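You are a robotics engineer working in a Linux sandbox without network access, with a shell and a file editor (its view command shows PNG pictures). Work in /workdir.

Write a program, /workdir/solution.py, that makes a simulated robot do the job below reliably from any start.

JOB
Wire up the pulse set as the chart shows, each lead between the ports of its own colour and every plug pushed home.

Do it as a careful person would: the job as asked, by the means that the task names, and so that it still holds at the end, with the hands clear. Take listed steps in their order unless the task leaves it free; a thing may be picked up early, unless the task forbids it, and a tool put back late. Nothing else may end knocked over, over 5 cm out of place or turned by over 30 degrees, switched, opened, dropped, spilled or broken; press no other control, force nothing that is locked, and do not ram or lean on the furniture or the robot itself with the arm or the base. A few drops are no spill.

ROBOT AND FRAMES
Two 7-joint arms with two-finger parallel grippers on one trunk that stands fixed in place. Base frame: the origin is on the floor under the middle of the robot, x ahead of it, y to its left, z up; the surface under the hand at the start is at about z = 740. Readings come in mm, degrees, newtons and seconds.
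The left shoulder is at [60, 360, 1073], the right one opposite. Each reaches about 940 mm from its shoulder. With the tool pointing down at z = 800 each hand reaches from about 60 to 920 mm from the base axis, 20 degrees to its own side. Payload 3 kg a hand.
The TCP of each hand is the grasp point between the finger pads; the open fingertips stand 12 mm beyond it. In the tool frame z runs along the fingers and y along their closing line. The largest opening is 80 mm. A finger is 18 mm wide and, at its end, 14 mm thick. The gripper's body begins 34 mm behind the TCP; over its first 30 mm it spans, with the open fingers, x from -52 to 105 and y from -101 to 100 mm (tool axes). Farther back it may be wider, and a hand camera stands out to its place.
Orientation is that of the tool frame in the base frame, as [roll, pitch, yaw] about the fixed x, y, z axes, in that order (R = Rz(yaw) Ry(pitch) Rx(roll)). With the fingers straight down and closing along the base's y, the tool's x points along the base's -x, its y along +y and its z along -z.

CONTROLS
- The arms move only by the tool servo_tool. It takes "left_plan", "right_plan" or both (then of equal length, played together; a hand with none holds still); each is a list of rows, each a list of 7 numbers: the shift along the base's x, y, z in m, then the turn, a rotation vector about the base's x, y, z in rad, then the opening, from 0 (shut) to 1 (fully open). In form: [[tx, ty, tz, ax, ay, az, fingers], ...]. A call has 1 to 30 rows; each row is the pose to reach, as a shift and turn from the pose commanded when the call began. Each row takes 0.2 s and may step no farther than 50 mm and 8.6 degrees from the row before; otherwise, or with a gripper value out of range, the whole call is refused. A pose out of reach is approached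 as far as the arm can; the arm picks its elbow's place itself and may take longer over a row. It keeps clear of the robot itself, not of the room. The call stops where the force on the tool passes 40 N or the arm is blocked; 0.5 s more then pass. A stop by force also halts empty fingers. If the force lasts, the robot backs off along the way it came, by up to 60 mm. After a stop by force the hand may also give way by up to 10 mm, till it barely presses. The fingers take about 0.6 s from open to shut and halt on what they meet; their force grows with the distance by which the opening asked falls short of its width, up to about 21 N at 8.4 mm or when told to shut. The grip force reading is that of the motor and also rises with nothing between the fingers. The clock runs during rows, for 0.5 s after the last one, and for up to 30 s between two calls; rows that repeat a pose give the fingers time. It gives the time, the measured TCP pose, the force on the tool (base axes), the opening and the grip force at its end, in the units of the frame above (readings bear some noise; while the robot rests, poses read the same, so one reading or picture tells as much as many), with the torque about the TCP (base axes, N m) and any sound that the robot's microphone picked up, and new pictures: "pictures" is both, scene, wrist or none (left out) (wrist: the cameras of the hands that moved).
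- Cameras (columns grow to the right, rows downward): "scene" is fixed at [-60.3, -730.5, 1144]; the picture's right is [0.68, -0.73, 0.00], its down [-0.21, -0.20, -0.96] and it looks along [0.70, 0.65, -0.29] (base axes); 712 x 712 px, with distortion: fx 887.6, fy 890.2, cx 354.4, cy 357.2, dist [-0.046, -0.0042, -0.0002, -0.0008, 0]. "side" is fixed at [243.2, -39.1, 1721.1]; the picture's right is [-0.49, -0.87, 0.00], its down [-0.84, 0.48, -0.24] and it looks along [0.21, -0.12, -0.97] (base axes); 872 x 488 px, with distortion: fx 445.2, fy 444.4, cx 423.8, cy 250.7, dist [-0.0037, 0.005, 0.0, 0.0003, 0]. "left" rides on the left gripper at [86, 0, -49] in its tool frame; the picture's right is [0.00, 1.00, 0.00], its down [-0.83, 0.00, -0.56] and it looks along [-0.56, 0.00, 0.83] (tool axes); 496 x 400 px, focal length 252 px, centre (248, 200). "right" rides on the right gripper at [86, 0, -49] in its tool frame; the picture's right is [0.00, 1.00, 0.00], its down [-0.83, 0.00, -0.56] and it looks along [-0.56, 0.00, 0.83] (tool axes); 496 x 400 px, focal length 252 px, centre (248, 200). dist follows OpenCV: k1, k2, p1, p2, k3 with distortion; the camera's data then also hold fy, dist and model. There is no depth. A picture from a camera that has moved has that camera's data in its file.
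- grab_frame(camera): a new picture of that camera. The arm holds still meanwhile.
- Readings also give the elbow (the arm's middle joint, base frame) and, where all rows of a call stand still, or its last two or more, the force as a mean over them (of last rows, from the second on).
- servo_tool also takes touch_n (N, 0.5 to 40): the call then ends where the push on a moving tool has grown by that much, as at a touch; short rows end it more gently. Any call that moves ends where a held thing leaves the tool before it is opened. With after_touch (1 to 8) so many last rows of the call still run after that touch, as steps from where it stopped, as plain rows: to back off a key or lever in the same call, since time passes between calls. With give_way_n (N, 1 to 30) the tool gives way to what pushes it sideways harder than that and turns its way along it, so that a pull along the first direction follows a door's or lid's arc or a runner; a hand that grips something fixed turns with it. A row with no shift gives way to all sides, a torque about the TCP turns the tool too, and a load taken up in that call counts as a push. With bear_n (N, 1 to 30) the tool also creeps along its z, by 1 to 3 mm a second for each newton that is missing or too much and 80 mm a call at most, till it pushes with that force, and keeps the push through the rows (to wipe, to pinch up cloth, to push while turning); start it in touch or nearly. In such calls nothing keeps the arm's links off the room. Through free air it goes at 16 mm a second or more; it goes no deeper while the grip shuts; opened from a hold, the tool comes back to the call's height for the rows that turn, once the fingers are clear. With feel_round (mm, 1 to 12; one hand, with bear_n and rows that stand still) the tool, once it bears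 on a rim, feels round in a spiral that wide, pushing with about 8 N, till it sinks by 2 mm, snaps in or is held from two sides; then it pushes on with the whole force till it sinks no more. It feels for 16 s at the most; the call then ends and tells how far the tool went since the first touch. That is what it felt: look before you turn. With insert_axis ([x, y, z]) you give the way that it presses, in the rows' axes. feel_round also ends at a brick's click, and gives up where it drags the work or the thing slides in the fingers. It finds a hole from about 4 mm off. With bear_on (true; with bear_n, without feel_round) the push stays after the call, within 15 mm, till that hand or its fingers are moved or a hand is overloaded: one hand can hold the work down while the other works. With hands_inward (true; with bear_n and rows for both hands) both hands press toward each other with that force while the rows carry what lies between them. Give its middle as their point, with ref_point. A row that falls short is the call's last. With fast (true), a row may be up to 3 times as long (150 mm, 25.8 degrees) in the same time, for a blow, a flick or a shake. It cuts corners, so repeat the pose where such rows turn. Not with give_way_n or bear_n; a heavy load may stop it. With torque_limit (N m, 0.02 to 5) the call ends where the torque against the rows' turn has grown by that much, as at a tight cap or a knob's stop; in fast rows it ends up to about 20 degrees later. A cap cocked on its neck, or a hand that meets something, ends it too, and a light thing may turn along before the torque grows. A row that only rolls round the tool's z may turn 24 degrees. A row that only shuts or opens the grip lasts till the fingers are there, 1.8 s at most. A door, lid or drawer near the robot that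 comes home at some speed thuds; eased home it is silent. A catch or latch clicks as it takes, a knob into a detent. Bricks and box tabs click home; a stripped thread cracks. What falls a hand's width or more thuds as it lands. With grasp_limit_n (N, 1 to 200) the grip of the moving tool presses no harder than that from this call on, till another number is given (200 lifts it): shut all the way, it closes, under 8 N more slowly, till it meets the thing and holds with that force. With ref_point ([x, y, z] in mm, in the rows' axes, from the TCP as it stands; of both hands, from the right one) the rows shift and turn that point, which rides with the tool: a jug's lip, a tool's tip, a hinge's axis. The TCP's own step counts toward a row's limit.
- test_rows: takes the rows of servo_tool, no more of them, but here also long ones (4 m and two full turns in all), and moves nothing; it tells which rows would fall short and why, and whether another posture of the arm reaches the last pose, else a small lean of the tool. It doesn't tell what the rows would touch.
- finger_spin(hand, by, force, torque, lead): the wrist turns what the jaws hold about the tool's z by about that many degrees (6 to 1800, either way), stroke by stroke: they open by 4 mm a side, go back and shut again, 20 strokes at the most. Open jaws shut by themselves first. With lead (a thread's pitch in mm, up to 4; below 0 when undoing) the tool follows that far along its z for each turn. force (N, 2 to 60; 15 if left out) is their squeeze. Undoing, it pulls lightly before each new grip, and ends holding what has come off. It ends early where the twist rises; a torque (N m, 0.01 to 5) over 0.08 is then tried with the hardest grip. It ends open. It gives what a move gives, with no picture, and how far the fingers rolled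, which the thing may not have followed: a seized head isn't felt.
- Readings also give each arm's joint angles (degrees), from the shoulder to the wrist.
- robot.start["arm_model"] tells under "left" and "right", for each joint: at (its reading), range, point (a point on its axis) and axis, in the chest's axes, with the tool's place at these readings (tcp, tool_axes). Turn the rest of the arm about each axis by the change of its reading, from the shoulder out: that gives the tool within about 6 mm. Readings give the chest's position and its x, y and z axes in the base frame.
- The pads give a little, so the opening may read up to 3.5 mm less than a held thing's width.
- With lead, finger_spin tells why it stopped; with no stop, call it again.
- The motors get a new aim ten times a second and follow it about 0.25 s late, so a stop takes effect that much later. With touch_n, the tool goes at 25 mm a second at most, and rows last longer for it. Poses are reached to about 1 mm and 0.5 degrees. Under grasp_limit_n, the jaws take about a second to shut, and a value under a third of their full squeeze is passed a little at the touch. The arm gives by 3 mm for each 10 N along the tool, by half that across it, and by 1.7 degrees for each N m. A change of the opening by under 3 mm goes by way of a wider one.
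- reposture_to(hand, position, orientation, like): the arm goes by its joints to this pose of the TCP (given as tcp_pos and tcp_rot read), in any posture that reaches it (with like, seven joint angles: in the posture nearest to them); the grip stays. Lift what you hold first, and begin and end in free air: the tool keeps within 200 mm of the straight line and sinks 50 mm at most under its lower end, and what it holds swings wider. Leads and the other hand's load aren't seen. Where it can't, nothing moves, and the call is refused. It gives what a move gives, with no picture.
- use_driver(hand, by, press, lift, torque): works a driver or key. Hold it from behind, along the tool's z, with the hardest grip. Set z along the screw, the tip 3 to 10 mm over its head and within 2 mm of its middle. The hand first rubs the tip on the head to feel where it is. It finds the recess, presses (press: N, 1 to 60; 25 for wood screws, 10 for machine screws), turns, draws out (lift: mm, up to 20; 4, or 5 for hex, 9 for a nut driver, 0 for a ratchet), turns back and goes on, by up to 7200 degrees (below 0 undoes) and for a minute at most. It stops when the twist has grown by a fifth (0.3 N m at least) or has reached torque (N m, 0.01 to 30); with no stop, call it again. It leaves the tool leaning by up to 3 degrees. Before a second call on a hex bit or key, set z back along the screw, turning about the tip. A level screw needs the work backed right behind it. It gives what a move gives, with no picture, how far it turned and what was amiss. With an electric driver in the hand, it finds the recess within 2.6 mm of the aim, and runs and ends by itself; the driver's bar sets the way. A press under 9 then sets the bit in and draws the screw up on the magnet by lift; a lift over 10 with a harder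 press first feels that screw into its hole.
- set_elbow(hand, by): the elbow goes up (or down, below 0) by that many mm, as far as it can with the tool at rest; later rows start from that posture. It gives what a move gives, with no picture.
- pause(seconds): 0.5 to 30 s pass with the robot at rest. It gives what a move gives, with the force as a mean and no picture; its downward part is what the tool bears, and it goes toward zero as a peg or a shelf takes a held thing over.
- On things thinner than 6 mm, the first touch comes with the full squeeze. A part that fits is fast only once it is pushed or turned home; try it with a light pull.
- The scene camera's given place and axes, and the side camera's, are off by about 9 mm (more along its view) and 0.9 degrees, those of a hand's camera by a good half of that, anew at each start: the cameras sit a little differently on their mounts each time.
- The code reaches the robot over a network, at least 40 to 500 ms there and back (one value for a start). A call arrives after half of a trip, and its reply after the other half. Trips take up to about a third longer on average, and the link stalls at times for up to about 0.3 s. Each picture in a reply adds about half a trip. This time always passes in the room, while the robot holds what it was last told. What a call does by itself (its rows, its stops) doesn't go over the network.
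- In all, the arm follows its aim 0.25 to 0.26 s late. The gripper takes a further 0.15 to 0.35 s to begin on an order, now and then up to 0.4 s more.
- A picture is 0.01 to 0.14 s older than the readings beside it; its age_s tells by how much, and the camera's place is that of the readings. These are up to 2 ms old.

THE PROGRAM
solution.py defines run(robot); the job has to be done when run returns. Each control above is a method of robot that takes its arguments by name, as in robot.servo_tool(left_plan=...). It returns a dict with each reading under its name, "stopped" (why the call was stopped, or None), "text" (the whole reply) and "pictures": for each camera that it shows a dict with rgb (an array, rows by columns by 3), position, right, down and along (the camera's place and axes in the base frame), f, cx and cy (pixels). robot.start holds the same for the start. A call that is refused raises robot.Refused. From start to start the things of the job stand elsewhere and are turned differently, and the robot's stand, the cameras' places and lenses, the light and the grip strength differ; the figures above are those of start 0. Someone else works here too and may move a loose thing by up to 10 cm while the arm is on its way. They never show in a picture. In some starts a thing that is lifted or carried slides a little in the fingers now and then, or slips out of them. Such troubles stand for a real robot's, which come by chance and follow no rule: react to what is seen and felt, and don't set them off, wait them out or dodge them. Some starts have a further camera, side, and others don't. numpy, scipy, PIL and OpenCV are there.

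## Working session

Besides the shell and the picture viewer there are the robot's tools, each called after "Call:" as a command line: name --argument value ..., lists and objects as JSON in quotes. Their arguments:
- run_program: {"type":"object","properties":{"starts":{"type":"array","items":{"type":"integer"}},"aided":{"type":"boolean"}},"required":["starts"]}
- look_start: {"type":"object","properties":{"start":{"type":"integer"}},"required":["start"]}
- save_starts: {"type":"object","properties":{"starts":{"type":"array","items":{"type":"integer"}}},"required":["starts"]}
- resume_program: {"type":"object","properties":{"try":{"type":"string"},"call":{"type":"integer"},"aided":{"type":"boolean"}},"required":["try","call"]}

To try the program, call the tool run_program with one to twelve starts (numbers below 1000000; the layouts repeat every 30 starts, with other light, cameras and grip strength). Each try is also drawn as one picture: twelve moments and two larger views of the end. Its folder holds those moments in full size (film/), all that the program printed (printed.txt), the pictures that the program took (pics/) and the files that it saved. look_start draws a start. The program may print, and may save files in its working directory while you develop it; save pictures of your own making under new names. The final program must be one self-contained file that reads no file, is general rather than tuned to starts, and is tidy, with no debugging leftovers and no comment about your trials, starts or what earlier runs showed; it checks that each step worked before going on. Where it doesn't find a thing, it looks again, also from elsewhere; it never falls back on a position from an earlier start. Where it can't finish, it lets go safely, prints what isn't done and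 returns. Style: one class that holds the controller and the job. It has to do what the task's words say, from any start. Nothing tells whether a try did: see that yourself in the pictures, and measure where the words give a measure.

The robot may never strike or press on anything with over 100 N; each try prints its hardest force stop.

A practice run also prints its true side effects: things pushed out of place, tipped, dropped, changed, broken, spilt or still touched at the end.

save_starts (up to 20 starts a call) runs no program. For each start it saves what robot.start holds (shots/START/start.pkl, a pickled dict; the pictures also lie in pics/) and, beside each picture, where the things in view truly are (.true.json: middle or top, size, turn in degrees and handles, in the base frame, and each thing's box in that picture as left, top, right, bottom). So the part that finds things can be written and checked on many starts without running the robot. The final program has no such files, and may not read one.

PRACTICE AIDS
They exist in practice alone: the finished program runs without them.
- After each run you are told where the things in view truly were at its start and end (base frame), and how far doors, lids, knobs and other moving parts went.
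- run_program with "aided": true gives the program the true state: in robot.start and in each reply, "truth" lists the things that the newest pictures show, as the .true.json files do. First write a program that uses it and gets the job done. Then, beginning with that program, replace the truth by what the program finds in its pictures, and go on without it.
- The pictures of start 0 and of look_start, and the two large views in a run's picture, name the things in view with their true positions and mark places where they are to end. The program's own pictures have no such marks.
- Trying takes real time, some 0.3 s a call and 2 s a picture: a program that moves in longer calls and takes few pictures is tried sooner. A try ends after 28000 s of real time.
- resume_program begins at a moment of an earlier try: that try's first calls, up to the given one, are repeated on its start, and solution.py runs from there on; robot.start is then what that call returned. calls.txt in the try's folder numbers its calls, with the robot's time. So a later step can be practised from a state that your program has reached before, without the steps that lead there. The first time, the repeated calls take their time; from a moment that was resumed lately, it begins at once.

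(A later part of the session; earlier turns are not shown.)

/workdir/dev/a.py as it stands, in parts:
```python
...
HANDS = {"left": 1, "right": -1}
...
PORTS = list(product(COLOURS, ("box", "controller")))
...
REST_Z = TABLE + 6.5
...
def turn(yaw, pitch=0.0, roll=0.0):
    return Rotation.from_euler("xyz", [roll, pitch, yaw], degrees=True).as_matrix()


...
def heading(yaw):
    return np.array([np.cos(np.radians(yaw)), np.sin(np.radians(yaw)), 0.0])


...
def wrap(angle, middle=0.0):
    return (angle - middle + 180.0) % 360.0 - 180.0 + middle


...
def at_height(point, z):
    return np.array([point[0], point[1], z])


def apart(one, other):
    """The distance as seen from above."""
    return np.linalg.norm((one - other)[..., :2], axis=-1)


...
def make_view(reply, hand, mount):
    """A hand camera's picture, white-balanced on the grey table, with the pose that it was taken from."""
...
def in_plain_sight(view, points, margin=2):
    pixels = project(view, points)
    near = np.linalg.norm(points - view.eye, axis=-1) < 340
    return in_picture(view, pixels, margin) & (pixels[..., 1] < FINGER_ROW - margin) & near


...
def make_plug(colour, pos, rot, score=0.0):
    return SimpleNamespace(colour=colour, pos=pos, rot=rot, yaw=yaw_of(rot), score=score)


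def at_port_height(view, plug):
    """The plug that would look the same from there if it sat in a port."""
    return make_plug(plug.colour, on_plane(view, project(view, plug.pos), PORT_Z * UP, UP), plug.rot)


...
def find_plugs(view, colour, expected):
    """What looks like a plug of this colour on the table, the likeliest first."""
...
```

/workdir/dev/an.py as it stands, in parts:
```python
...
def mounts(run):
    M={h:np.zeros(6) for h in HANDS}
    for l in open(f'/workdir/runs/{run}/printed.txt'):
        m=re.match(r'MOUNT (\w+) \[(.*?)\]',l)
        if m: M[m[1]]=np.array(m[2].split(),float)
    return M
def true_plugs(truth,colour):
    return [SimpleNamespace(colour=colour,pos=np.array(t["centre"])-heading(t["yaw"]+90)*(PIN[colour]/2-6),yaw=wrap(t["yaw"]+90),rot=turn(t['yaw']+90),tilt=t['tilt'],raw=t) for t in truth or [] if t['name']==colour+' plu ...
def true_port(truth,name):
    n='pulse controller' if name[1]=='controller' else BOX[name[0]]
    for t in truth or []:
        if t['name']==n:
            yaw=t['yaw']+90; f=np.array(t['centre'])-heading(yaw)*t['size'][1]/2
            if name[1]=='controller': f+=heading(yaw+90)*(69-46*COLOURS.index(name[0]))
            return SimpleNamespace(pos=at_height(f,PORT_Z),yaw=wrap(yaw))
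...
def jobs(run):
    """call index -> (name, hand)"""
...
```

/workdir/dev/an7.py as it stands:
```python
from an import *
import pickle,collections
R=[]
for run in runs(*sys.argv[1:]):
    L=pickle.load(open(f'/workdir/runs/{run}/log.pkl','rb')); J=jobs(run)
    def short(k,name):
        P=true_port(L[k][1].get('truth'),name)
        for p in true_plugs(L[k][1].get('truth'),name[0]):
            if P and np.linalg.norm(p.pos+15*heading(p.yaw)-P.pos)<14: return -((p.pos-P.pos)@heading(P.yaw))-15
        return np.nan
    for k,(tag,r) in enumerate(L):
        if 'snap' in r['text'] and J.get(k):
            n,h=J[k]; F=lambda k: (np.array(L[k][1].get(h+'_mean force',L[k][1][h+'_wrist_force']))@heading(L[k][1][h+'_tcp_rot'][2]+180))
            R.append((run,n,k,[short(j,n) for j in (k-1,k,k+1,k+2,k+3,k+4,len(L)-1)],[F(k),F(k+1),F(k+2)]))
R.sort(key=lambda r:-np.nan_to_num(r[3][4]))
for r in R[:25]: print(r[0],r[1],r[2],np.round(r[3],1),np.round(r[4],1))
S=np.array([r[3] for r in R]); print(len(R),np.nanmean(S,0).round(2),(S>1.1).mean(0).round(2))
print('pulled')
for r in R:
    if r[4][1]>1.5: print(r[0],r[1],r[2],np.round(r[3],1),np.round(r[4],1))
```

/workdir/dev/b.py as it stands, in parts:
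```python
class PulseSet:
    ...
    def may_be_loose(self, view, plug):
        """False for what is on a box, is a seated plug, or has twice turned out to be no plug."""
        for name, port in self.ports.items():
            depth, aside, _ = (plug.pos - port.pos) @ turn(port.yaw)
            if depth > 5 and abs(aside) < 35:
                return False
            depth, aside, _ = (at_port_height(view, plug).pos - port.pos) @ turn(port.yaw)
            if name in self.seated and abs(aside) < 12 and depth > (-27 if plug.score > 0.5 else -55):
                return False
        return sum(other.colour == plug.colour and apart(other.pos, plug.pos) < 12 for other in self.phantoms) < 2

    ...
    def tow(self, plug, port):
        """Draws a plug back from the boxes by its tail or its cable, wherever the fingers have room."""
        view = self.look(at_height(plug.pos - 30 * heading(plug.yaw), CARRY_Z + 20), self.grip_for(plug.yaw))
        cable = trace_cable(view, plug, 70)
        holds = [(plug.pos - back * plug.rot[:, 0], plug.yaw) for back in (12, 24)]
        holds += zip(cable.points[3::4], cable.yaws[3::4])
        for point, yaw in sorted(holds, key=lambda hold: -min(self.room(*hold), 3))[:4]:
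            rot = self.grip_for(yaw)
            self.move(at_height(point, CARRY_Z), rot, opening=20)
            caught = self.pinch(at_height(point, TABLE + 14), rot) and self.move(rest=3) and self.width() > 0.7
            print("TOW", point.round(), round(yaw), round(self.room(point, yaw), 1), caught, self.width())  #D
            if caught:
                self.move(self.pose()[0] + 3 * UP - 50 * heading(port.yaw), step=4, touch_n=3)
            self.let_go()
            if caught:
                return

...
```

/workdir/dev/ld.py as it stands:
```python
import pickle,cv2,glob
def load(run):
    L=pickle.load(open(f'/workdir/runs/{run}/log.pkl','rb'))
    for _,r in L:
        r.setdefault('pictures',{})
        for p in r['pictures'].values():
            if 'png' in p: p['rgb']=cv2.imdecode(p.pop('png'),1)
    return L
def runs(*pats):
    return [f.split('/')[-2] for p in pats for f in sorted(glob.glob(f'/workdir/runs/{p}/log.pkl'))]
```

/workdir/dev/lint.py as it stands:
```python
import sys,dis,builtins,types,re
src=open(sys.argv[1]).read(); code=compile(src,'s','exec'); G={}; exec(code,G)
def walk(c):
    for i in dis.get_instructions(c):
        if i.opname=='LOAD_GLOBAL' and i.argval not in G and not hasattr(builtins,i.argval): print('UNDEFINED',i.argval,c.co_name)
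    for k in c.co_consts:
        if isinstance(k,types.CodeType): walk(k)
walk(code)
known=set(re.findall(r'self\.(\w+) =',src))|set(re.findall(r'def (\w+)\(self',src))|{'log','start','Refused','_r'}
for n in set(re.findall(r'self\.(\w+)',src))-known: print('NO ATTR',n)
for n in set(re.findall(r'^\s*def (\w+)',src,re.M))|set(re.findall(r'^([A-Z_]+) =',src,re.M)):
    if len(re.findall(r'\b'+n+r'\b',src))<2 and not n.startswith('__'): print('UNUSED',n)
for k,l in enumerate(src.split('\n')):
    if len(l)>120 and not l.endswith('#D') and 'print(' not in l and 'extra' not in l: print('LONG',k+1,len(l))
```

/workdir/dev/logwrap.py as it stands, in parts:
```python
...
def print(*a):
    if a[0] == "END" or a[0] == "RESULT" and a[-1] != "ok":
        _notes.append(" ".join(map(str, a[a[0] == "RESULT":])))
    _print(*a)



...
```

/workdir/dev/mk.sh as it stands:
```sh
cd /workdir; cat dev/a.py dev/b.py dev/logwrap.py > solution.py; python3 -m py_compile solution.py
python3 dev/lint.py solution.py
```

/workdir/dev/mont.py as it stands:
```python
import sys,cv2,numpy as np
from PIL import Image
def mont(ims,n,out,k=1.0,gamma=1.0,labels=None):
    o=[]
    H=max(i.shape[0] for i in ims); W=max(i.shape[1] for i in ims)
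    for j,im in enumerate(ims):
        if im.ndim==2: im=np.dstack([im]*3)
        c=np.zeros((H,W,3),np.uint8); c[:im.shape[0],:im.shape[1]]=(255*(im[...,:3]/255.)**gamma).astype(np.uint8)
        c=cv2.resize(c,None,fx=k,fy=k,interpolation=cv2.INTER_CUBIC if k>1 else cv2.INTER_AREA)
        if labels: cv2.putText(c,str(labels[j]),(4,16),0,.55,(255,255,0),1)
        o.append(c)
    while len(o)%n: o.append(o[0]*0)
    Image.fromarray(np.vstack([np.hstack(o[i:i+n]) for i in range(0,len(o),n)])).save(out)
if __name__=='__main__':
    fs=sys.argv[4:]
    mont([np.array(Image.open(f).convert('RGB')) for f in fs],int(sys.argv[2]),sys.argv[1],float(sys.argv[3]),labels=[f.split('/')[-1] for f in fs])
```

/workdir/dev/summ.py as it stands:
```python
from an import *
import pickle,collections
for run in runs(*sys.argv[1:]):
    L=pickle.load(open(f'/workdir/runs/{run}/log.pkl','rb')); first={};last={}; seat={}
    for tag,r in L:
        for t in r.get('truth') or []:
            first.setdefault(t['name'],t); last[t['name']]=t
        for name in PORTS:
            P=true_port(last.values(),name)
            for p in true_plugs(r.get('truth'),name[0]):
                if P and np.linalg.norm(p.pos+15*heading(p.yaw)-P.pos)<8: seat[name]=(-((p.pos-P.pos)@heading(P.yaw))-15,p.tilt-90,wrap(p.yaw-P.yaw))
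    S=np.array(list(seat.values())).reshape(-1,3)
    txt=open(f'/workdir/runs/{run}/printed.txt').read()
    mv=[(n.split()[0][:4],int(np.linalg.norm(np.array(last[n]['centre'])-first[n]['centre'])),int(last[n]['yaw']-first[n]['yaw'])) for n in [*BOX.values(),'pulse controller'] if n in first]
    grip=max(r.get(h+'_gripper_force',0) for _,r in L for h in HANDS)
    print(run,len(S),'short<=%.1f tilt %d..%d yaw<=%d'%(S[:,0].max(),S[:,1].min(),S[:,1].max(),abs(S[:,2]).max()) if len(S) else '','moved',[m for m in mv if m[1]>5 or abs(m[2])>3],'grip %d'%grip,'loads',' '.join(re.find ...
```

```bash
cd /workdir/dev; cat > t_b3.py <<'E'
from an import *
import pickle
out=[]
for run in runs(*sys.argv[2:]):
    L=load(run); M=mounts(run)
    for k,(tag,r) in enumerate(L):
        if not any(t in tag for t in ('sight_plug','search','look_over')): continue
        for h in HANDS:
            if h not in r['pictures']: continue
            v=make_view(r,h,M[h]); ports={n:true_port(r['truth'],n) for n in PORTS}; ports={n:p for n,p in ports.items() if p}
            seated={n for n,P in ports.items() for p in true_plugs(r['truth'],n[0]) if np.linalg.norm(p.pos+15*heading(p.yaw)-P.pos)<8}
            T=[make_plug('black',at_height(p.pos,REST_Z),p.rot) for p in true_plugs(r['truth'],'black') if p.pos[2]<756]
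            out.append(dict(run=run,k=k,tag=tag.split('>')[-3],ports=ports,seated=seated,true=[(p,in_plain_sight(v,p.pos+np.outer((-55,15),p.rot[:,0]),15).all()) for p in T],found=[(p,at_port_height(v,p)) for p in find_plugs(v,'black',T)]))
pickle.dump(out,open(sys.argv[1],'wb'))
E
export OMP_NUM_THREADS=1; (python3 t_b3.py /tmp/b1.pkl '022*' '024*' &  python3 t_b3.py /tmp/b2.pkl '025*'; wait)
cat > t_b4.py <<'E'
from an import *
import pickle
D=pickle.load(open('/tmp/b1.pkl','rb'))+pickle.load(open('/tmp/b2.pkl','rb'))
ts=[];F=[]
for d in D:
    for t,vis in d['true']:
        if vis: ts.append(max([p.score for p,_ in d['found'] if apart(p.pos,t.pos)<10 and abs(wrap(p.yaw-t.yaw))<20],default=0))
    for p,q in d['found']:
        if any(apart(p.pos,t.pos)<10 for t,_ in d['true']): continue
        rel=lambda x,n:((x.pos-d['ports'][n].pos)@turn(d['ports'][n].yaw))[:2]
        if any(rel(p,n)[0]>5 and abs(rel(p,n)[1])<35 for n in d['ports']): continue
        if any(abs(rel(q,n)[1])<12 and rel(q,n)[0]>(-27 if p.score>.5 else -55) for n in d['seated']): continue
        n=min(d['seated'],key=lambda n:apart(p.pos,d['ports'][n].pos),default=None)
        F.append((round(p.score,2),d['run'],d['k'],d['tag'],p.pos[:2].round(),round(p.yaw),n,n and rel(p,n).round(),n and rel(q,n).round()))
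print(len(D),'true',len(ts),np.percentile(ts,[0,2,5,10,25,50]).round(2))
F.sort(key=lambda f:-f[0]); print(len(F))
for f in F[:40]: print(*f)
E
python3 t_b4.py
```

```text
402 true 160 [0.   0.31 0.37 0.43 0.55 0.66]
190
0.68 022_start6 170 look_over [683. 115.] 0 ('green', 'box') [-23. 246.] [-40. 224.]
0.68 025_start8 171 look_over [613.  75.] 5 ('green', 'box') [-31. 246.] [-45. 224.]
0.67 024_start13 145 look_over [671.  70.] -2 ('green', 'box') [-81. 237.] [-91. 213.]
0.61 024_start4 273 look_over [541. -51.] 5 ('green', 'box') [-37.  81.] [-47.  72.]
0.6 024_start13 220 look_over [650. -91.] 1 ('green', 'box') [-65.  75.] [-73.  64.]
0.59 025_start9 209 look_over [618. -72.] 3 ('black', 'box') [  -8. -111.] [-15. -95.]
0.56 025_start10 222 look_over [ 533. -139.] 5 ('green', 'controller') [-13.  -3.] [-23. -12.]
0.56 025_start8 225 look_over [609. 157.] 4 ('black', 'controller') [ 34. 128.] [ 18. 116.]
0.55 025_start11 226 look_over [660. 115.] 1 ('black', 'controller') [  9. 111.] [-5. 96.]
0.54 025_start16 224 look_over [657. -32.] 2 ('green', 'box') [  7. 101.] [-6. 91.]
0.53 025_start9 236 look_over [619.  55.] 2 ('black', 'controller') [ -5. 112.] [-17.  96.]
0.52 024_start13 221 look_over [642. 148.] 6 ('black', 'controller') [-41.  97.] [-50.  80.]
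0.5 024_start4 248 search [541.  -3.] 9 ('orange', 'controller') [-11.  -2.] [-21. -13.]
0.5 025_start15 223 look_over [ 700. -185.] 6 ('green', 'box') [11. 87.] [-3. 79.]
0.49 025_start15 223 look_over [ 700. -139.] 7 ('green', 'box') [ 16. 132.] [  1. 120.]
0.48 024_start4 273 look_over [542.  -4.] 8 ('green', 'box') [-38. 128.] [-48. 115.]
0.48 025_start12 237 look_over [685. 148.] 4 ('black', 'controller') [ -3. 101.] [-16.  85.]
0.48 025_start8 224 look_over [598.  16.] 23 ('green', 'box') [-39. 187.] [-48. 167.]
0.46 024_start4 213 look_over [518. 185.] 16 ('orange', 'controller') [-36. 183.] [-48. 169.]
0.46 024_start4 274 look_over [518. 184.] 18 ('black', 'controller') [-38.  93.] [-48.  78.]
0.45 024_start13 223 look_over [656. -45.] -14 ('orange', 'controller') [-10.  -3.] [-25.  13.]
0.45 024_start4 250 sight_plug [515. 181.] 10 ('black', 'box') [-13.  -3.] [-39. -18.]
0.45 025_start10 222 look_over [534. -92.] 10 ('orange', 'controller') [-13.  -2.] [-23. -16.]
0.45 025_start14 227 look_over [635. -51.] 6 ('green', 'box') [-14.  81.] [-25.  72.]
0.44 022_start5 14 search [ 675. -182.] 163 None None None
0.44 024_start4 218 look_over [540. 303.] 9 ('black', 'box') [ 30. 113.] [ 17. 100.]
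0.44 025_start10 173 look_over [532. -94.] 3 None None None
0.43 024_start4 95 look_over [507. 180.] -14 None None None
0.43 025_start15 224 look_over [712.  47.] 14 ('black', 'controller') [-6. 91.] [-19.  74.]
0.43 025_start8 227 look_over [598.  19.] 7 ('black', 'controller') [-13.  -2.] [-22.  14.]
0.42 022_start3 39 search [326. 464.] -91 None None None
0.42 022_start3 40 search [403. 574.] -95 None None None
0.42 024_start13 220 look_over [655. -44.] 8 ('green', 'box') [-72. 122.] [-79. 106.]
0.42 024_start4 196 look_over [506. 183.] -1 None None None
0.42 025_start10 223 look_over [562. 101.] 1 ('black', 'controller') [12. 99.] [-3. 82.]
0.42 025_start16 198 look_over [663.  13.] -4 ('orange', 'controller') [-12.  -2.] [-29. -15.]
0.42 025_start8 8 search [ 620. -233.] 162 None None None
0.41 024_start4 10 search [328.  12.] -180 None None None
0.41 024_start4 145 sight_plug [349. 128.] 125 None None None
0.41 025_start10 120 sight_plug [532. -44.] -3 ('blue', 'controller') [-13.   1.] [-36.  16.]
```

```bash
cd /workdir/dev; python3 - <<'E'
s=open('t_b4.py').read()
s=s.replace("for d in D:\n","""cache={}
for d in D:
    if d['run'] not in cache: cache={d['run']:pickle.load(open(f"/workdir/runs/{d['run']}/log.pkl",'rb'))}; J=jobs(d['run'])
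    L=cache[d['run']]; last={t['name']:t for _,r in L[:d['k']+1] for t in r.get('truth') or []}
    d['ports']={n:true_port(last.values(),n) for n in PORTS if true_port(last.values(),n)}
    d['seated']={J[k][0] for k in range(d['k']) if 'snap' in L[k][1]['text']}&set(d['ports'])
""",1)
s=s.replace("if any(abs(rel(q,n)[1])<12 and rel(q,n)[0]>(-27 if p.score>.5 else -55) for n in d['seated'])","if any(abs(rel(x,n)[1])<12 and rel(x,n)[0]>(-27 if p.score>.5 else -55) for n in d['seated'] for x in (p,q))")
open('t_b4.py','w').write(s)
E
python3 t_b4.py
```

```text
402 true 160 [0.   0.31 0.37 0.43 0.55 0.66]
81
0.44 022_start5 14 search [ 675. -182.] 163 None None None
0.42 022_start3 39 search [326. 464.] -91 None None None
0.42 022_start3 40 search [403. 574.] -95 None None None
0.42 025_start8 8 search [ 620. -233.] 162 None None None
0.41 024_start4 10 search [328.  12.] -180 None None None
0.41 024_start4 145 sight_plug [349. 128.] 125 ('black', 'box') [-188.  -25.] [-193.  -46.]
0.41 025_start15 122 sight_plug [593. -51.] -3 ('black', 'box') [-138.  -62.] [-159.  -83.]
0.4 024_start4 219 sight_plug [349. 129.] 126 ('black', 'box') [-185.  -29.] [-190.  -45.]
0.38 024_start4 218 look_over [427.  94.] -21 ('black', 'box') [-114.  -76.] [-114.  -72.]
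0.38 025_start9 123 look_over [ 635. -350.] 168 ('orange', 'box') [ 2. 51.] [-14.  62.]
0.37 022_start3 173 search [559. -37.] 6 ('green', 'controller') [-190.   39.] [-196.   30.]
0.37 025_start11 10 search [ 690. -168.] 164 None None None
0.37 025_start12 213 sight_plug [575.  53.] 176 ('black', 'controller') [-112.   -0.] [-128.   -8.]
0.37 025_start8 18 search [629.  99.] -68 None None None
0.36 022_start4 149 sight_plug [356. 128.] 118 ('black', 'box') [-182.  -28.] [-188.  -48.]
0.36 024_start4 10 search [407.  18.] -2 None None None
0.35 022_start4 8 search [409.  19.] -2 None None None
0.35 022_start4 8 search [327.  14.] 179 None None None
0.35 022_start4 12 search [324.  12.] -179 None None None
0.35 022_start4 74 sight_plug [400.  90.] -165 ('black', 'box') [-145.  -72.] [-162.  -80.]
0.35 024_start4 274 look_over [540. 231.] -109 ('black', 'box') [19. 42.] [ 4. 25.]
0.35 025_start8 197 sight_plug [470. 115.] -125 ('black', 'box') [-146.  -18.] [-162.  -30.]
0.34 022_start3 12 search [555.  67.] 20 None None None
0.34 022_start4 11 search [ 657. -181.] -10 None None None
0.34 022_start4 11 search [ 667. -384.] -28 None None None
0.34 022_start4 149 sight_plug [352. 144.] 92 ('black', 'box') [-182.  -11.] [-189.  -33.]
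0.34 024_start4 213 look_over [541. 228.] -114 ('black', 'box') [20. 39.] [ 4. 25.]
0.34 024_start4 216 sight_plug [467. 191.] 172 ('black', 'box') [-59.  13.] [-76.   9.]
0.34 025_start14 20 search [642. 210.] 76 None None None
0.34 025_start16 19 search [552. 114.] 29 None None None
0.33 022_start2 10 search [555.   6.] 16 None None None
0.33 022_start3 36 search [575. -25.] 17 None None None
0.33 022_start4 12 search [403.  20.] 4 None None None
0.33 022_start4 99 look_over [349. 155.] -119 ('black', 'box') [-184.    1.] [-189.  -11.]
0.33 022_start5 13 search [ 660. -276.] 175 None None None
0.33 022_start6 74 sight_plug [592. 225.] -25 ('black', 'box') [-108.   10.] [-119.    3.]
0.33 024_start4 171 sight_plug [456. 179.] -22 ('black', 'box') [-74.   6.] [-86.  -7.]
0.33 024_start4 197 sight_plug [349. 150.] -114 ('black', 'box') [-182.   -8.] [-181.  -25.]
0.33 024_start4 214 sight_plug [433.  92.] -23 ('black', 'box') [-108.  -79.] [-118.  -69.]
0.33 025_start10 223 look_over [433.  76.] 28 ('black', 'box') [-132.    3.] [-136.  -10.]
```

```bash
cd /workdir/dev; python3 - <<'E'
b=open('b.py').read()
def sub(s,old,new):
    assert s.count(old)==1,(s.count(old),old)
    return s.replace(old,new)
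b=sub(b,'''            depth, aside, _ = (at_port_height(view, plug).pos - port.pos) @ turn(port.yaw)
            if name in self.seated and abs(aside) < 12 and depth > (-27 if plug.score > 0.5 else -55):
                return False
''','''            for depth, aside, _ in ([plug.pos, at_port_height(view, plug).pos] - port.pos) @ turn(port.yaw):
                if name in self.seated and abs(aside) < 12 and depth > (-27 if plug.score > 0.5 else -55):
                    return False
''')
b=sub(b,'is a seated plug, or','is a seated plug or its shadow, or')
b=sub(b,'step=4, touch_n=3)','step=4, touch_n=2)')
open('b.py','w').write(b)
E
sh mk.sh
```

```text
(no output)
```

Call:
run_program --starts '[17,20]' --aided true

```text
start 17: the program ran to its end; ended at 529 s after 227 calls; force stops 0; side effects: none; picture: runs/028_start17/film.png
truly, at the start (base frame, mm): black lead middle [446.0, 54.0, 743.0]; black plug middle [545.0, 25.0, 746.0], turned -79.0 degrees; black plug middle [528.0, 117.0, 746.0], turned -79.0 degrees; blue lead middle [380.0, 81.0, 742.0]; blue plug middle [538.0, -31.0, 746.0], turned -85.0 degrees; blue plug middle [518.0, 218.0, 746.0], turned -85.0 degrees; orange lead middle [337.0, -175.0, 742.0]; orange plug middle [511.0, -91.0, 746.0], turned -104.0 degrees; orange plug middle [449.0, -333.0, 746.0], turned -104.0 degrees; green lead middle [392.0, -158.0, 743.0]; green plug middle [496.0, -137.0, 746.0], turned -105.0 degrees; green plug middle [473.0, -227.0, 746.0], turned -105.0 degrees; blue palm pad middle [648.0, 203.0, 770.0], turned -86.0 degrees; battery pack middle [667.0, 97.0, 763.0], turned -85.0 degrees; tone speaker middle [624.0, -233.0, 765.0], turned -91.0 degrees; orange palm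 pad middle [653.0, -344.0, 770.0], turned -100.0 degrees
truly, at the end (base frame, mm): black lead middle [496.0, 39.0, 754.0]; black plug middle [580.0, -9.0, 767.0], turned -86.0 degrees; black plug middle [592.0, 91.0, 767.0], turned -86.0 degrees; blue lead middle [432.0, 71.0, 749.0]; blue plug middle [585.0, -55.0, 766.0], turned -87.0 degrees; blue plug middle [574.0, 197.0, 766.0], turned -86.0 degrees; orange lead middle [434.0, -206.0, 749.0]; orange plug middle [588.0, -100.0, 766.0], turned -87.0 degrees; orange plug middle [579.0, -333.0, 766.0], turned -99.0 degrees; green lead middle [485.0, -184.0, 753.0]; green plug middle [591.0, -146.0, 766.0], turned -87.0 degrees; green plug middle [567.0, -231.0, 766.0], turned -91.0 degrees; purple peg middle [370.0, 449.0, 761.0], turned 90.0 degrees; red peg middle [370.0, 413.0, 761.0], turned 90.0 degrees; green peg middle [330.0, 449.0, 761.0], turned 90.0 degrees; pink peg middle [330.0, 413.0, 761.0], turned 90.0 degrees
                                                                                                                                                                                                                                                                                                                                                                                                                                                                                                                                                                                                                                                                                                                                                                                                                                                                                                                                                                                                                                                                                                                                                                                                                                                                                                                                                                                                                                                   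                                                                                                                                                                                                                                                                                                                                                                                                                                                                                                                                                                                                                                                                                                                                                                                                                                                                                                                                                                                                                                                                                                                                        
END 8 0

start 20: the program ran to its end; ended at 577 s after 233 calls; force stops 0; side effects: none; picture: runs/028_start20/film.png
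truly, at the start (base frame, mm): black lead middle [375.0, 84.0, 745.0]; black plug middle [460.0, 27.0, 746.0], turned -98.0 degrees; black plug middle [473.0, 119.0, 746.0], turned -95.0 degrees; blue lead middle [418.0, 227.0, 742.0]; blue plug middle [558.0, 93.0, 746.0], turned -94.0 degrees; blue plug middle [575.0, 341.0, 746.0], turned -94.0 degrees; orange lead middle [353.0, -26.0, 742.0]; orange plug middle [544.0, 5.0, 746.0], turned -121.0 degrees; orange plug middle [416.0, -209.0, 746.0], turned -121.0 degrees; green lead middle [404.0, -115.0, 743.0]; green plug middle [491.0, -55.0, 746.0], turned -82.0 degrees; green plug middle [504.0, -147.0, 746.0], turned -82.0 degrees; tone speaker middle [656.0, -133.0, 765.0], turned -86.0 degrees; orange palm pad middle [704.0, -260.0, 770.0], turned -101.0 degrees; battery pack middle [666.0, 181.0, 763.0], turned -86.0 degrees; blue palm pad middle [712.0, 325.0, 770.0], turned -76.0 degrees
truly, at the end (base frame, mm): black lead middle [510.0, 131.0, 754.0]; black plug middle [612.0, 99.0, 766.0], turned -93.0 degrees; black plug middle [590.0, 175.0, 766.0], turned -86.0 degrees; blue lead middle [477.0, 193.0, 749.0]; blue plug middle [611.0, 53.0, 766.0], turned -94.0 degrees; blue plug middle [636.0, 307.0, 766.0], turned -76.0 degrees; orange lead middle [471.0, -103.0, 749.0]; orange plug middle [608.0, 8.0, 766.0], turned -94.0 degrees; orange plug middle [628.0, -244.0, 766.0], turned -101.0 degrees; green lead middle [510.0, -87.0, 753.0]; green plug middle [605.0, -38.0, 766.0], turned -94.0 degrees; green plug middle [601.0, -137.0, 766.0], turned -86.0 degrees; white peg middle [370.0, 477.0, 761.0], turned 90.0 degrees; red peg middle [370.0, 513.0, 761.0], turned 90.0 degrees; yellow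 peg middle [370.0, 441.0, 761.0], turned 90.0 degrees; bear arm middle [443.0, 500.0, 748.0], turned -86.0 degrees
                                                                                                                                                                                                                                                                                                                                                                                                                                                                                                                                                                                                                                                                                                                                                                                                                                                                                                                                                                                                                                                                                                                                                                                                                                                                                                                                                                                                                                                                                                                                                                                                                                                                                                                                                                                                                                                                                                                                                                                                                                                                                                                                                                                                                                                                                                                                                                            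                                                                                                                                                                                                               
END 8 0
```

```bash
cd /workdir/dev; python3 summ.py '028*'; python3 an7.py '028*' 2>/dev/null
```

```text
028_start17 8 short<=1.5 tilt -2..0 yaw<=1 moved [] grip 36 loads 6.0 8.5 7.5 7.5 8.5 7.5 7.5 6.0
028_start20 8 short<=1.2 tilt -1..0 yaw<=1 moved [] grip 30 loads 6.0 7.5 8.5 7.5 8.5 7.5 6.0 7.5
028_start17 ('black', 'controller') 218 [4.3 0.4 1.5 1.5 1.5 1.5 nan] [ -7.5 -11.5  -4.4]
028_start20 ('black', 'box') 39 [4.2 1.2 0.2 0.2 1.2 1.2 nan] [ -6.7 -10.9  -5.5]
028_start17 ('orange', 'controller') 170 [ 3.8 -0.3  0.7  0.7  0.7  0.7  nan] [ -8.6 -13.7  -5.9]
028_start20 ('orange', 'box') 118 [3.6 0.6 0.6 0.6 0.6 0.6 nan] [ -7.  -10.5  -3. ]
028_start20 ('orange', 'controller') 223 [ 4.6  1.6 -0.4  0.6  0.6  0.6  nan] [ -9.7 -13.8  -2. ]
028_start17 ('blue', 'controller') 194 [4.6 0.6 0.6 0.6 0.5 0.5 nan] [ -6.8 -13.9  -3.7]
028_start20 ('green', 'controller') 146 [ 3.2 -0.8  0.4  0.4  0.4  0.4  nan] [ -9.9 -10.2  -4.6]
028_start17 ('black', 'box') 39 [4.2 1.2 0.2 0.2 0.2 0.2 nan] [-5.8 -9.7 -2. ]
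028_start17 ('blue', 'box') 67 [2.2 0.2 0.2 0.2 0.2 0.2 nan] [-10.  -10.   -3.8]
028_start20 ('green', 'box') 91 [4.1 1.2 0.1 0.1 0.1 0.1 nan] [-8.8 -9.5 -2.8]
028_start20 ('blue', 'box') 64 [4.2 1.3 0.1 0.1 0.1 0.1 nan] [ -7.5 -10.6  -0.9]
028_start17 ('green', 'box') 95 [ 5.  2.  0.  0.  0.  0. nan] [-6.7 -8.4 -0.2]
028_start20 ('black', 'controller') 198 [5.  0.9 0.  0.  0.  0.  nan] [ -6.6 -11.1  -1.3]
028_start17 ('green', 'controller') 120 [ 6.   1.9 -0.1 -0.1 -0.1 -0.1  nan] [ -6.8 -12.1   0.6]
028_start17 ('orange', 'box') 145 [ 2.   0.9  0.1  0.1 -0.1 -0.1  nan] [-9.5 -9.6 -4.4]
028_start20 ('blue', 'controller') 173 [ 4.8  1.8 -0.2 -0.2 -0.2 -0.2  nan] [ -6.8 -12.1  -0.6]
16 [4.12 0.92 0.26 0.32 0.37 0.37  nan] [1.   0.5  0.06 0.06 0.12 0.12 0.  ]
pulled
```

Call:
run_program --starts '[18,19,21,22,23,24,25,26,27,28,29]' --aided true

```text
start 18: the program ran to its end; ended at 587 s after 230 calls; force stops 0; side effects: none; picture: runs/029_start18/film.png
truly, at the start (base frame, mm): black lead middle [437.0, 154.0, 743.0]; black plug middle [523.0, 97.0, 746.0], turned -97.0 degrees; black plug middle [534.0, 189.0, 746.0], turned -97.0 degrees; blue lead middle [334.0, 210.0, 742.0]; blue plug middle [426.0, 40.0, 746.0], turned -112.0 degrees; blue plug middle [517.0, 271.0, 746.0], turned -112.0 degrees; orange lead middle [385.0, -120.0, 742.0]; orange plug middle [539.0, -3.0, 746.0], turned -93.0 degrees; orange plug middle [528.0, -251.0, 746.0], turned -93.0 degrees; green lead middle [434.0, -86.0, 743.0]; green plug middle [536.0, -58.0, 746.0], turned -101.0 degrees; green plug middle [519.0, -149.0, 746.0], turned -101.0 degrees; tone speaker middle [652.0, -128.0, 765.0], turned -84.0 degrees; orange palm pad middle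 [678.0, -236.0, 770.0], turned -97.0 degrees; battery pack middle [670.0, 197.0, 763.0], turned -85.0 degrees; blue palm pad middle [674.0, 302.0, 770.0], turned -85.0 degrees
truly, at the end (base frame, mm): black lead middle [496.0, 143.0, 754.0]; black plug middle [577.0, 97.0, 766.0], turned -87.0 degrees; black plug middle [595.0, 190.0, 766.0], turned -84.0 degrees; blue lead middle [442.0, 167.0, 749.0]; blue plug middle [582.0, 51.0, 766.0], turned -87.0 degrees; blue plug middle [599.0, 295.0, 766.0], turned -85.0 degrees; orange lead middle [443.0, -115.0, 749.0]; orange plug middle [584.0, 5.0, 766.0], turned -87.0 degrees; orange plug middle [601.0, -227.0, 766.0], turned -97.0 degrees; green lead middle [499.0, -95.0, 753.0]; green plug middle [586.0, -41.0, 766.0], turned -88.0 degrees; green plug middle [597.0, -133.0, 766.0], turned -84.0 degrees; yellow peg middle [370.0, 441.0, 761.0], turned 90.0 degrees; bear arm middle [443.0, 500.0, 748.0], turned -86.0 degrees; peg block middle [350.0, 495.0, 748.0], turned -90.0 degrees; bear body middle [558.0, 504.0, 754.0], turned -82.0 degrees
                                                                                                                                                                                                                                                                                                                                                                                                                                                                                                                                                                                                                                                                                                                                                                                                                                                                                                                                                                                                                                                                                                                                                                                                                                                                                                                          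                                                                                                                                                                                                                                                                                                                                                                                                                                                                                                                                                                                                                                                                                                                                                                                                                                                                                                                                                                                                                                                                                                                                                                                                                                                                 
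END 8 0

start 19: the program ran to its end; ended at 690 s after 260 calls; force stops 0; side effects: none; picture: runs/029_start19/film.png
truly, at the start (base frame, mm): black lead middle [314.0, 133.0, 743.0]; black plug middle [399.0, 74.0, 746.0], turned -98.0 degrees; black plug middle [411.0, 166.0, 746.0], turned -98.0 degrees; blue lead middle [323.0, 149.0, 742.0]; blue plug middle [496.0, 62.0, 746.0], turned -77.0 degrees; blue plug middle [438.0, 304.0, 746.0], turned -77.0 degrees; orange lead middle [294.0, -120.0, 742.0]; orange plug middle [420.0, 26.0, 746.0], turned -81.0 degrees; orange plug middle [460.0, -219.0, 746.0], turned -81.0 degrees; green lead middle [381.0, -71.0, 743.0]; green plug middle [486.0, -57.0, 746.0], turned -109.0 degrees; green plug middle [456.0, -145.0, 746.0], turned -109.0 degrees; blue palm pad middle [660.0, 331.0, 770.0], turned -67.0 degrees; battery pack middle [600.0, 197.0, 763.0], turned -90.0 degrees; bear body middle [508.0, 504.0, 754.0], turned -82.0 degrees; orange palm pad middle [626.0, -242.0, 770.0], turned -92.0 degrees
truly, at the end (base frame, mm): black lead middle [437.0, 148.0, 754.0]; black plug middle [530.0, 100.0, 766.0], turned -90.0 degrees; black plug middle [526.0, 197.0, 766.0], turned -90.0 degrees; blue lead middle [415.0, 165.0, 749.0]; blue plug middle [532.0, 54.0, 766.0], turned -89.0 degrees; blue plug middle [590.0, 302.0, 766.0], turned -67.0 degrees; orange lead middle [392.0, -118.0, 749.0]; orange plug middle [533.0, 8.0, 766.0], turned -90.0 degrees; orange plug middle [548.0, -240.0, 766.0], turned -91.0 degrees; green lead middle [468.0, -83.0, 754.0]; green plug middle [533.0, -38.0, 766.0], turned -90.0 degrees; green plug middle [584.0, -115.0, 766.0], turned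 -107.0 degrees; bear arm middle [393.0, 500.0, 748.0], turned -86.0 degrees; white peg middle [320.0, 477.0, 761.0], turned 90.0 degrees; red peg middle [320.0, 513.0, 761.0], turned 90.0 degrees; yellow peg middle [320.0, 441.0, 761.0], turned 90.0 degrees
                                                                                                                                                                                                                                                                                                                                                                                                                                                                                                                                                                                                                                                                                                                                                                                                                                                                                                                                                                                                                                                                                                                                                                                                                                                                                                                                                                                                                                                                                                                                                                                                                                                                                                                                                                                                                                                                                                                                                                                                                                                                                                                                                                                                                             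                                                                                                                                                                                                                                                                                             
('orange', 'controller') something lay on the plug or beside it; END 8 1

start 21: the program ran to its end; ended at 599 s after 235 calls; force stops 0; side effects: none; picture: runs/029_start21/film.png
truly, at the start (base frame, mm): black lead middle [520.0, 24.0, 743.0]; black plug middle [605.0, -35.0, 746.0], turned -98.0 degrees; black plug middle [617.0, 58.0, 746.0], turned -98.0 degrees; blue lead middle [448.0, 55.0, 742.0]; blue plug middle [563.0, -100.0, 746.0], turned -103.0 degrees; blue plug middle [620.0, 143.0, 746.0], turned -103.0 degrees; orange lead middle [462.0, -295.0, 742.0]; orange plug middle [588.0, -149.0, 746.0], turned -81.0 degrees; orange plug middle [628.0, -395.0, 746.0], turned -81.0 degrees; green lead middle [509.0, -297.0, 743.0]; green plug middle [571.0, -211.0, 746.0], turned -62.0 degrees; green plug middle [615.0, -293.0, 746.0], turned -62.0 degrees; blue palm pad middle [764.0, 146.0, 770.0], turned -87.0 degrees; yellow peg middle [470.0, 291.0, 761.0], turned 90.0 degrees; battery pack middle [754.0, 46.0, 763.0], turned -89.0 degrees; white peg middle [470.0, 327.0, 761.0], turned 90.0 degrees
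truly, at the end (base frame, mm): black lead middle [585.0, -7.0, 754.0]; black plug middle [666.0, -55.0, 766.0], turned -80.0 degrees; black plug middle [684.0, 44.0, 766.0], turned -90.0 degrees; blue lead middle [535.0, 24.0, 749.0]; blue plug middle [676.0, -100.0, 766.0], turned -80.0 degrees; blue plug middle [689.0, 141.0, 766.0], turned -87.0 degrees; orange lead middle [527.0, -267.0, 749.0]; orange plug middle [683.0, -145.0, 766.0], turned -81.0 degrees; orange plug middle [671.0, -375.0, 766.0], turned -96.0 degrees; green lead middle [598.0, -244.0, 754.0]; green plug middle [691.0, -191.0, 766.0], turned -81.0 degrees; green plug middle [693.0, -283.0, 766.0], turned -89.0 degrees; green peg middle [430.0, 399.0, 761.0], turned 90.0 degrees; purple peg middle [470.0, 399.0, 761.0], turned 90.0 degrees; pink peg middle [430.0, 363.0, 761.0], turned 90.0 degrees; red peg middle [470.0, 363.0, 761.0], turned 90.0 degrees
                                                                                                                                                                                                                                                                                                                                                                                                                                                                                                                                                                                                                                                                                                                                                                                                                                                                                                                                                                                                                                                                                                                                                                                                                                                                                                                                                                                                                                                                                                           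                                                                                                                                                                                                                                                                                                                                                                                                                                                                                                                                                                                                                                                                                                                                                                                                                                                                                                                                                                                                                                                                                
END 8 0

start 22: the program ran to its end; ended at 620 s after 229 calls; force stops 0; side effects: none; picture: runs/029_start22/film.png
truly, at the start (base frame, mm): black lead middle [353.0, -56.0, 743.0]; black plug middle [455.0, -70.0, 746.0], turned -71.0 degrees; black plug middle [425.0, 18.0, 746.0], turned -71.0 degrees; blue lead middle [429.0, 111.0, 743.0]; blue plug middle [543.0, -18.0, 746.0], turned -105.0 degrees; blue plug middle [606.0, 223.0, 746.0], turned -105.0 degrees; orange lead middle [363.0, -243.0, 742.0]; orange plug middle [502.0, -108.0, 746.0], turned -86.0 degrees; orange plug middle [519.0, -357.0, 746.0], turned -86.0 degrees; green lead middle [412.0, -193.0, 743.0]; green plug middle [509.0,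 -152.0, 746.0], turned -93.0 degrees; green plug middle [504.0, -245.0, 746.0], turned -93.0 degrees; battery pack middle [670.0, 96.0, 763.0], turned -85.0 degrees; blue palm pad middle [739.0, 220.0, 770.0], turned -76.0 degrees; bear body middle [558.0, 404.0, 754.0], turned -82.0 degrees; pulse controller middle [664.0, -63.0, 765.0], turned -86.0 degrees
truly, at the end (base frame, mm): black lead middle [505.0, 35.0, 754.0]; black plug middle [594.0, 3.0, 766.0], turned -87.0 degrees; black plug middle [596.0, 89.0, 766.0], turned -85.0 degrees; blue lead middle [482.0, 90.0, 749.0]; blue plug middle [598.0, -43.0, 766.0], turned -88.0 degrees; blue plug middle [663.0, 200.0, 766.0], turned -75.0 degrees; orange lead middle [461.0, -237.0, 749.0]; orange plug middle [600.0, -89.0, 766.0], turned -88.0 degrees; orange plug middle [613.0, -348.0, 766.0], turned -86.0 degrees; green lead middle [507.0, -184.0, 753.0]; green plug middle [602.0, -135.0, 766.0], turned -88.0 degrees; green plug middle [599.0, -234.0, 766.0], turned -92.0 degrees; white peg middle [370.0, 377.0, 761.0], turned 90.0 degrees; bear arm middle [443.0, 400.0, 748.0], turned -86.0 degrees; peg block middle [350.0, 395.0, 748.0], turned -90.0 degrees; yellow peg middle [370.0, 341.0, 761.0], turned 90.0 degrees
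                                                                                                                                                                                                                                                                                                                                                                                                                                                                                                                                                                                                                                                                                                                                                                                                                                                                                                                                                                                                                                                                                                                                                                                                                                                                                                                                                                                                                                                                                                                                                                                                                                                                                                                                                                                                                                                                                                                                                                                                                                                                                                                                                                                                                                                                                                                                                                                                                                                                                                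                                                                                           
END 8 0

start 23: the program ran to its end; ended at 593 s after 230 calls; force stops 0; side effects: none; picture: runs/029_start23/film.png
truly, at the start (base frame, mm): black lead middle [436.0, 276.0, 743.0]; black plug middle [514.0, 208.0, 746.0], turned -104.0 degrees; black plug middle [537.0, 298.0, 746.0], turned -104.0 degrees; blue lead middle [373.0, 232.0, 742.0]; blue plug middle [530.0, 119.0, 746.0], turned -86.0 degrees; blue plug middle [511.0, 367.0, 746.0], turned -86.0 degrees; orange lead middle [383.0, -48.0, 742.0]; orange plug middle [535.0, 71.0, 746.0], turned -92.0 degrees; orange plug middle [527.0, -178.0, 746.0], turned -92.0 degrees; green lead middle [399.0, -43.0, 743.0]; green plug middle [485.0, 19.0, 746.0], turned -81.0 degrees; green plug middle [500.0, -73.0, 746.0], turned -81.0 degrees; blue palm pad middle [666.0, 337.0, 770.0], turned -86.0 degrees; tone speaker middle [675.0, -71.0, 765.0], turned -90.0 degrees; orange palm pad middle [656.0, -188.0, 770.0], turned -87.0 degrees; battery pack middle [656.0, 232.0, 763.0], turned -88.0 degrees
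truly, at the end (base frame, mm): black lead middle [484.0, 185.0, 755.0]; black plug middle [569.0, 142.0, 766.0], turned -86.0 degrees; black plug middle [582.0, 228.0, 767.0], turned -88.0 degrees; blue lead middle [434.0, 215.0, 749.0]; blue plug middle [574.0, 97.0, 766.0], turned -87.0 degrees; blue plug middle [591.0, 332.0, 766.0], turned -86.0 degrees; orange lead middle [430.0, -66.0, 749.0]; orange plug middle [577.0, 51.0, 766.0], turned -87.0 degrees; orange plug middle [578.0, -193.0, 766.0], turned -87.0 degrees; green lead middle [507.0, -46.0, 754.0]; green plug middle [579.0, 5.0, 766.0], turned -87.0 degrees; green plug middle [618.0, -71.0, 766.0], turned -90.0 degrees; yellow peg middle [370.0, 491.0, 761.0], turned 90.0 degrees; white peg middle [370.0, 527.0, 761.0], turned 90.0 degrees; blue peg middle [330.0, 491.0, 761.0], turned 90.0 degrees; red peg middle [370.0, 563.0, 761.0], turned 90.0 degrees
                                                                                                                                                                                                                                                                                                                                                                                                                                                                                                                                                                                                                                                                                                                                                                                                                                                                                                                                                                                                                                                                                                                                                                                                                                                                                                                                                                                                                                                                                                                  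                                                                                                                                                                                                                                                                                                                                                                                                                                                                                                                                                                                                                                                                                                                                                                                                                                                                                                                                                                                                                                                                         
END 8 0

start 24: the program ran to its end; ended at 552 s after 230 calls; force stops 0; side effects: none; picture: runs/029_start24/film.png
truly, at the start (base frame, mm): black lead middle [470.0, 65.0, 743.0]; black plug middle [570.0, 39.0, 746.0], turned -78.0 degrees; black plug middle [551.0, 130.0, 746.0], turned -78.0 degrees; blue lead middle [399.0, 148.0, 742.0]; blue plug middle [524.0, 1.0, 746.0], turned -100.0 degrees; blue plug middle [566.0, 246.0, 746.0], turned -100.0 degrees; orange lead middle [463.0, -139.0, 742.0]; orange plug middle [628.0, -7.0, 746.0], turned -98.0 degrees; orange plug middle [591.0, -254.0, 746.0], turned -98.0 degrees; green lead middle [512.0, -161.0, 743.0]; green plug middle [597.0, -98.0, 746.0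], turned -80.0 degrees; green plug middle [614.0, -190.0, 746.0], turned -80.0 degrees; blue palm pad middle [762.0, 262.0, 770.0], turned -89.0 degrees; battery pack middle [726.0, 135.0, 763.0], turned -88.0 degrees; yellow peg middle [420.0, 391.0, 761.0], turned 90.0 degrees; orange palm pad middle [705.0, -278.0, 770.0], turned -89.0 degrees
truly, at the end (base frame, mm): black lead middle [567.0, 91.0, 754.0]; black plug middle [663.0, 57.0, 766.0], turned -92.0 degrees; black plug middle [653.0, 132.0, 767.0], turned -88.0 degrees; blue lead middle [526.0, 139.0, 749.0]; blue plug middle [664.0, 11.0, 766.0], turned -92.0 degrees; blue plug middle [685.0, 260.0, 766.0], turned -89.0 degrees; orange lead middle [499.0, -172.0, 749.0]; orange plug middle [662.0, -35.0, 766.0], turned -92.0 degrees; orange plug middle [629.0, -278.0, 766.0], turned -89.0 degrees; green lead middle [563.0, -135.0, 753.0]; green plug middle [660.0, -81.0, 766.0], turned -92.0 degrees; green plug middle [651.0, -184.0, 766.0], turned -80.0 degrees; red peg middle [420.0, 463.0, 761.0], turned 90.0 degrees; purple peg middle [420.0, 499.0, 761.0], turned 90.0 degrees; pink peg middle [380.0, 463.0, 761.0], turned 90.0 degrees; green peg middle [380.0, 499.0, 761.0], turned 90.0 degrees
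                                                                                                                                                                                                                                                                                                                                                                                                                                                                                                                                                                                                                                                                                                                                                                                                                                                                                                                                                                                                                                                                                                                                                                                                                                                                                                                                                                                                                                                                                                                                                                                                                                                                                                                                                                                                                                                                                                                                                                                                                                                                                                                                                                                                                                                                                                                                                                                                                                                                                                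                                                                                           
END 8 0

start 25: the program ran to its end; ended at 526 s after 223 calls; force stops 0; side effects: none; picture: runs/029_start25/film.png
truly, at the start (base frame, mm): black lead middle [429.0, 79.0, 743.0]; black plug middle [500.0, 4.0, 746.0], turned -110.0 degrees; black plug middle [531.0, 92.0, 746.0], turned -110.0 degrees; blue lead middle [339.0, 132.0, 742.0]; blue plug middle [412.0, -47.0, 746.0], turned -118.0 degrees; blue plug middle [529.0, 173.0, 746.0], turned -118.0 degrees; orange lead middle [333.0, -235.0, 742.0]; orange plug middle [479.0, -108.0, 746.0], turned -89.0 degrees; orange plug middle [484.0, -357.0, 746.0], turned -89.0 degrees; green lead middle [406.0, -200.0, 743.0]; green plug middle [507.0, -169.0, 746.0], turned -99.0 degrees; green plug middle [492.0, -261.0, 746.0], turned -99.0 degrees; blue palm pad middle [654.0, 193.0, 770.0], turned -89.0 degrees; tone speaker middle [636.0, -239.0, 765.0], turned -96.0 degrees; battery pack middle [670.0, 95.0, 763.0], turned -87.0 degrees; orange palm pad middle [679.0, -352.0, 770.0], turned -89.0 degrees
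truly, at the end (base frame, mm): black lead middle [509.0, 43.0, 754.0]; black plug middle [604.0, -4.0, 766.0], turned -94.0 degrees; black plug middle [597.0, 91.0, 767.0], turned -88.0 degrees; blue lead middle [440.0, 70.0, 749.0]; blue plug middle [602.0, -50.0, 766.0], turned -95.0 degrees; blue plug middle [576.0, 191.0, 766.0], turned -88.0 degrees; orange lead middle [457.0, -234.0, 749.0]; orange plug middle [598.0, -96.0, 766.0], turned -94.0 degrees; orange plug middle [607.0, -354.0, 766.0], turned -89.0 degrees; green lead middle [494.0, -177.0, 754.0]; green plug middle [595.0, -142.0, 766.0], turned -95.0 degrees; green plug middle [579.0, -233.0, 766.0], turned -96.0 degrees; purple peg middle [370.0, 449.0, 761.0], turned 90.0 degrees; red peg middle [370.0, 413.0, 761.0], turned 90.0 degrees; green peg middle [330.0, 449.0, 761.0], turned 90.0 degrees; pink peg middle [330.0, 413.0, 761.0], turned 90.0 degrees
                                                                                                                                                                                                                                                                                                                                                                                                                                                                                                                                                                                                                                                                                                                                                                                                                                                                                                                                                                                                                                                                                                                                                                                                                                                                                                                                                                                                                                                                                                              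                                                                                                                                                                                                                                                                                                                                                                                                                                                                                                                                                                                                                                                                                                                                                                                                                                                                                                                                                                                                                                                                             
END 8 0

start 26: the program ran to its end; ended at 596 s after 234 calls; force stops 0; side effects: none; picture: runs/029_start26/film.png
truly, at the start (base frame, mm): black lead middle [593.0, 184.0, 743.0]; black plug middle [694.0, 167.0, 746.0], turned -73.0 degrees; black plug middle [667.0, 256.0, 746.0], turned -73.0 degrees; blue lead middle [484.0, 212.0, 742.0]; blue plug middle [637.0, 93.0, 746.0], turned -88.0 degrees; blue plug middle [628.0, 342.0, 746.0], turned -88.0 degrees; orange lead middle [474.0, -107.0, 742.0]; orange plug middle [591.0, 47.0, 746.0], turned -77.0 degrees; orange plug middle [646.0, -196.0, 746.0], turned -77.0 degrees; green lead middle [583.0, -45.0, 743.0]; green plug middle [680.0, -1.0, 746.0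], turned -92.0 degrees; green plug middle [677.0, -94.0, 746.0], turned -92.0 degrees; blue peg middle [480.0, 491.0, 761.0], turned 90.0 degrees; yellow peg middle [520.0, 491.0, 761.0], turned 90.0 degrees; orange peg middle [480.0, 527.0, 761.0], turned 90.0 degrees; white peg middle [520.0, 527.0, 761.0], turned 90.0 degrees
truly, at the end (base frame, mm): black lead middle [679.0, 189.0, 754.0]; black plug middle [779.0, 145.0, 766.0], turned -89.0 degrees; black plug middle [759.0, 239.0, 766.0], turned -95.0 degrees; blue lead middle [613.0, 211.0, 749.0]; blue plug middle [782.0, 99.0, 766.0], turned -89.0 degrees; blue plug middle [741.0, 350.0, 766.0], turned -79.0 degrees; orange lead middle [620.0, -60.0, 749.0]; orange plug middle [783.0, 53.0, 766.0], turned -89.0 degrees; orange plug middle [755.0, -190.0, 766.0], turned -101.0 degrees; green lead middle [672.0, -32.0, 753.0]; green plug middle [784.0, 7.0, 766.0], turned -89.0 degrees; green plug middle [745.0, -85.0, 766.0], turned -86.0 degrees; blue peg middle [480.0, 491.0, 761.0], turned 90.0 degrees; orange peg middle [480.0, 527.0, 761.0], turned 90.0 degrees; yellow peg middle [520.0, 491.0, 761.0], turned 90.0 degrees; white peg middle [520.0, 527.0, 761.0], turned 90.0 degrees
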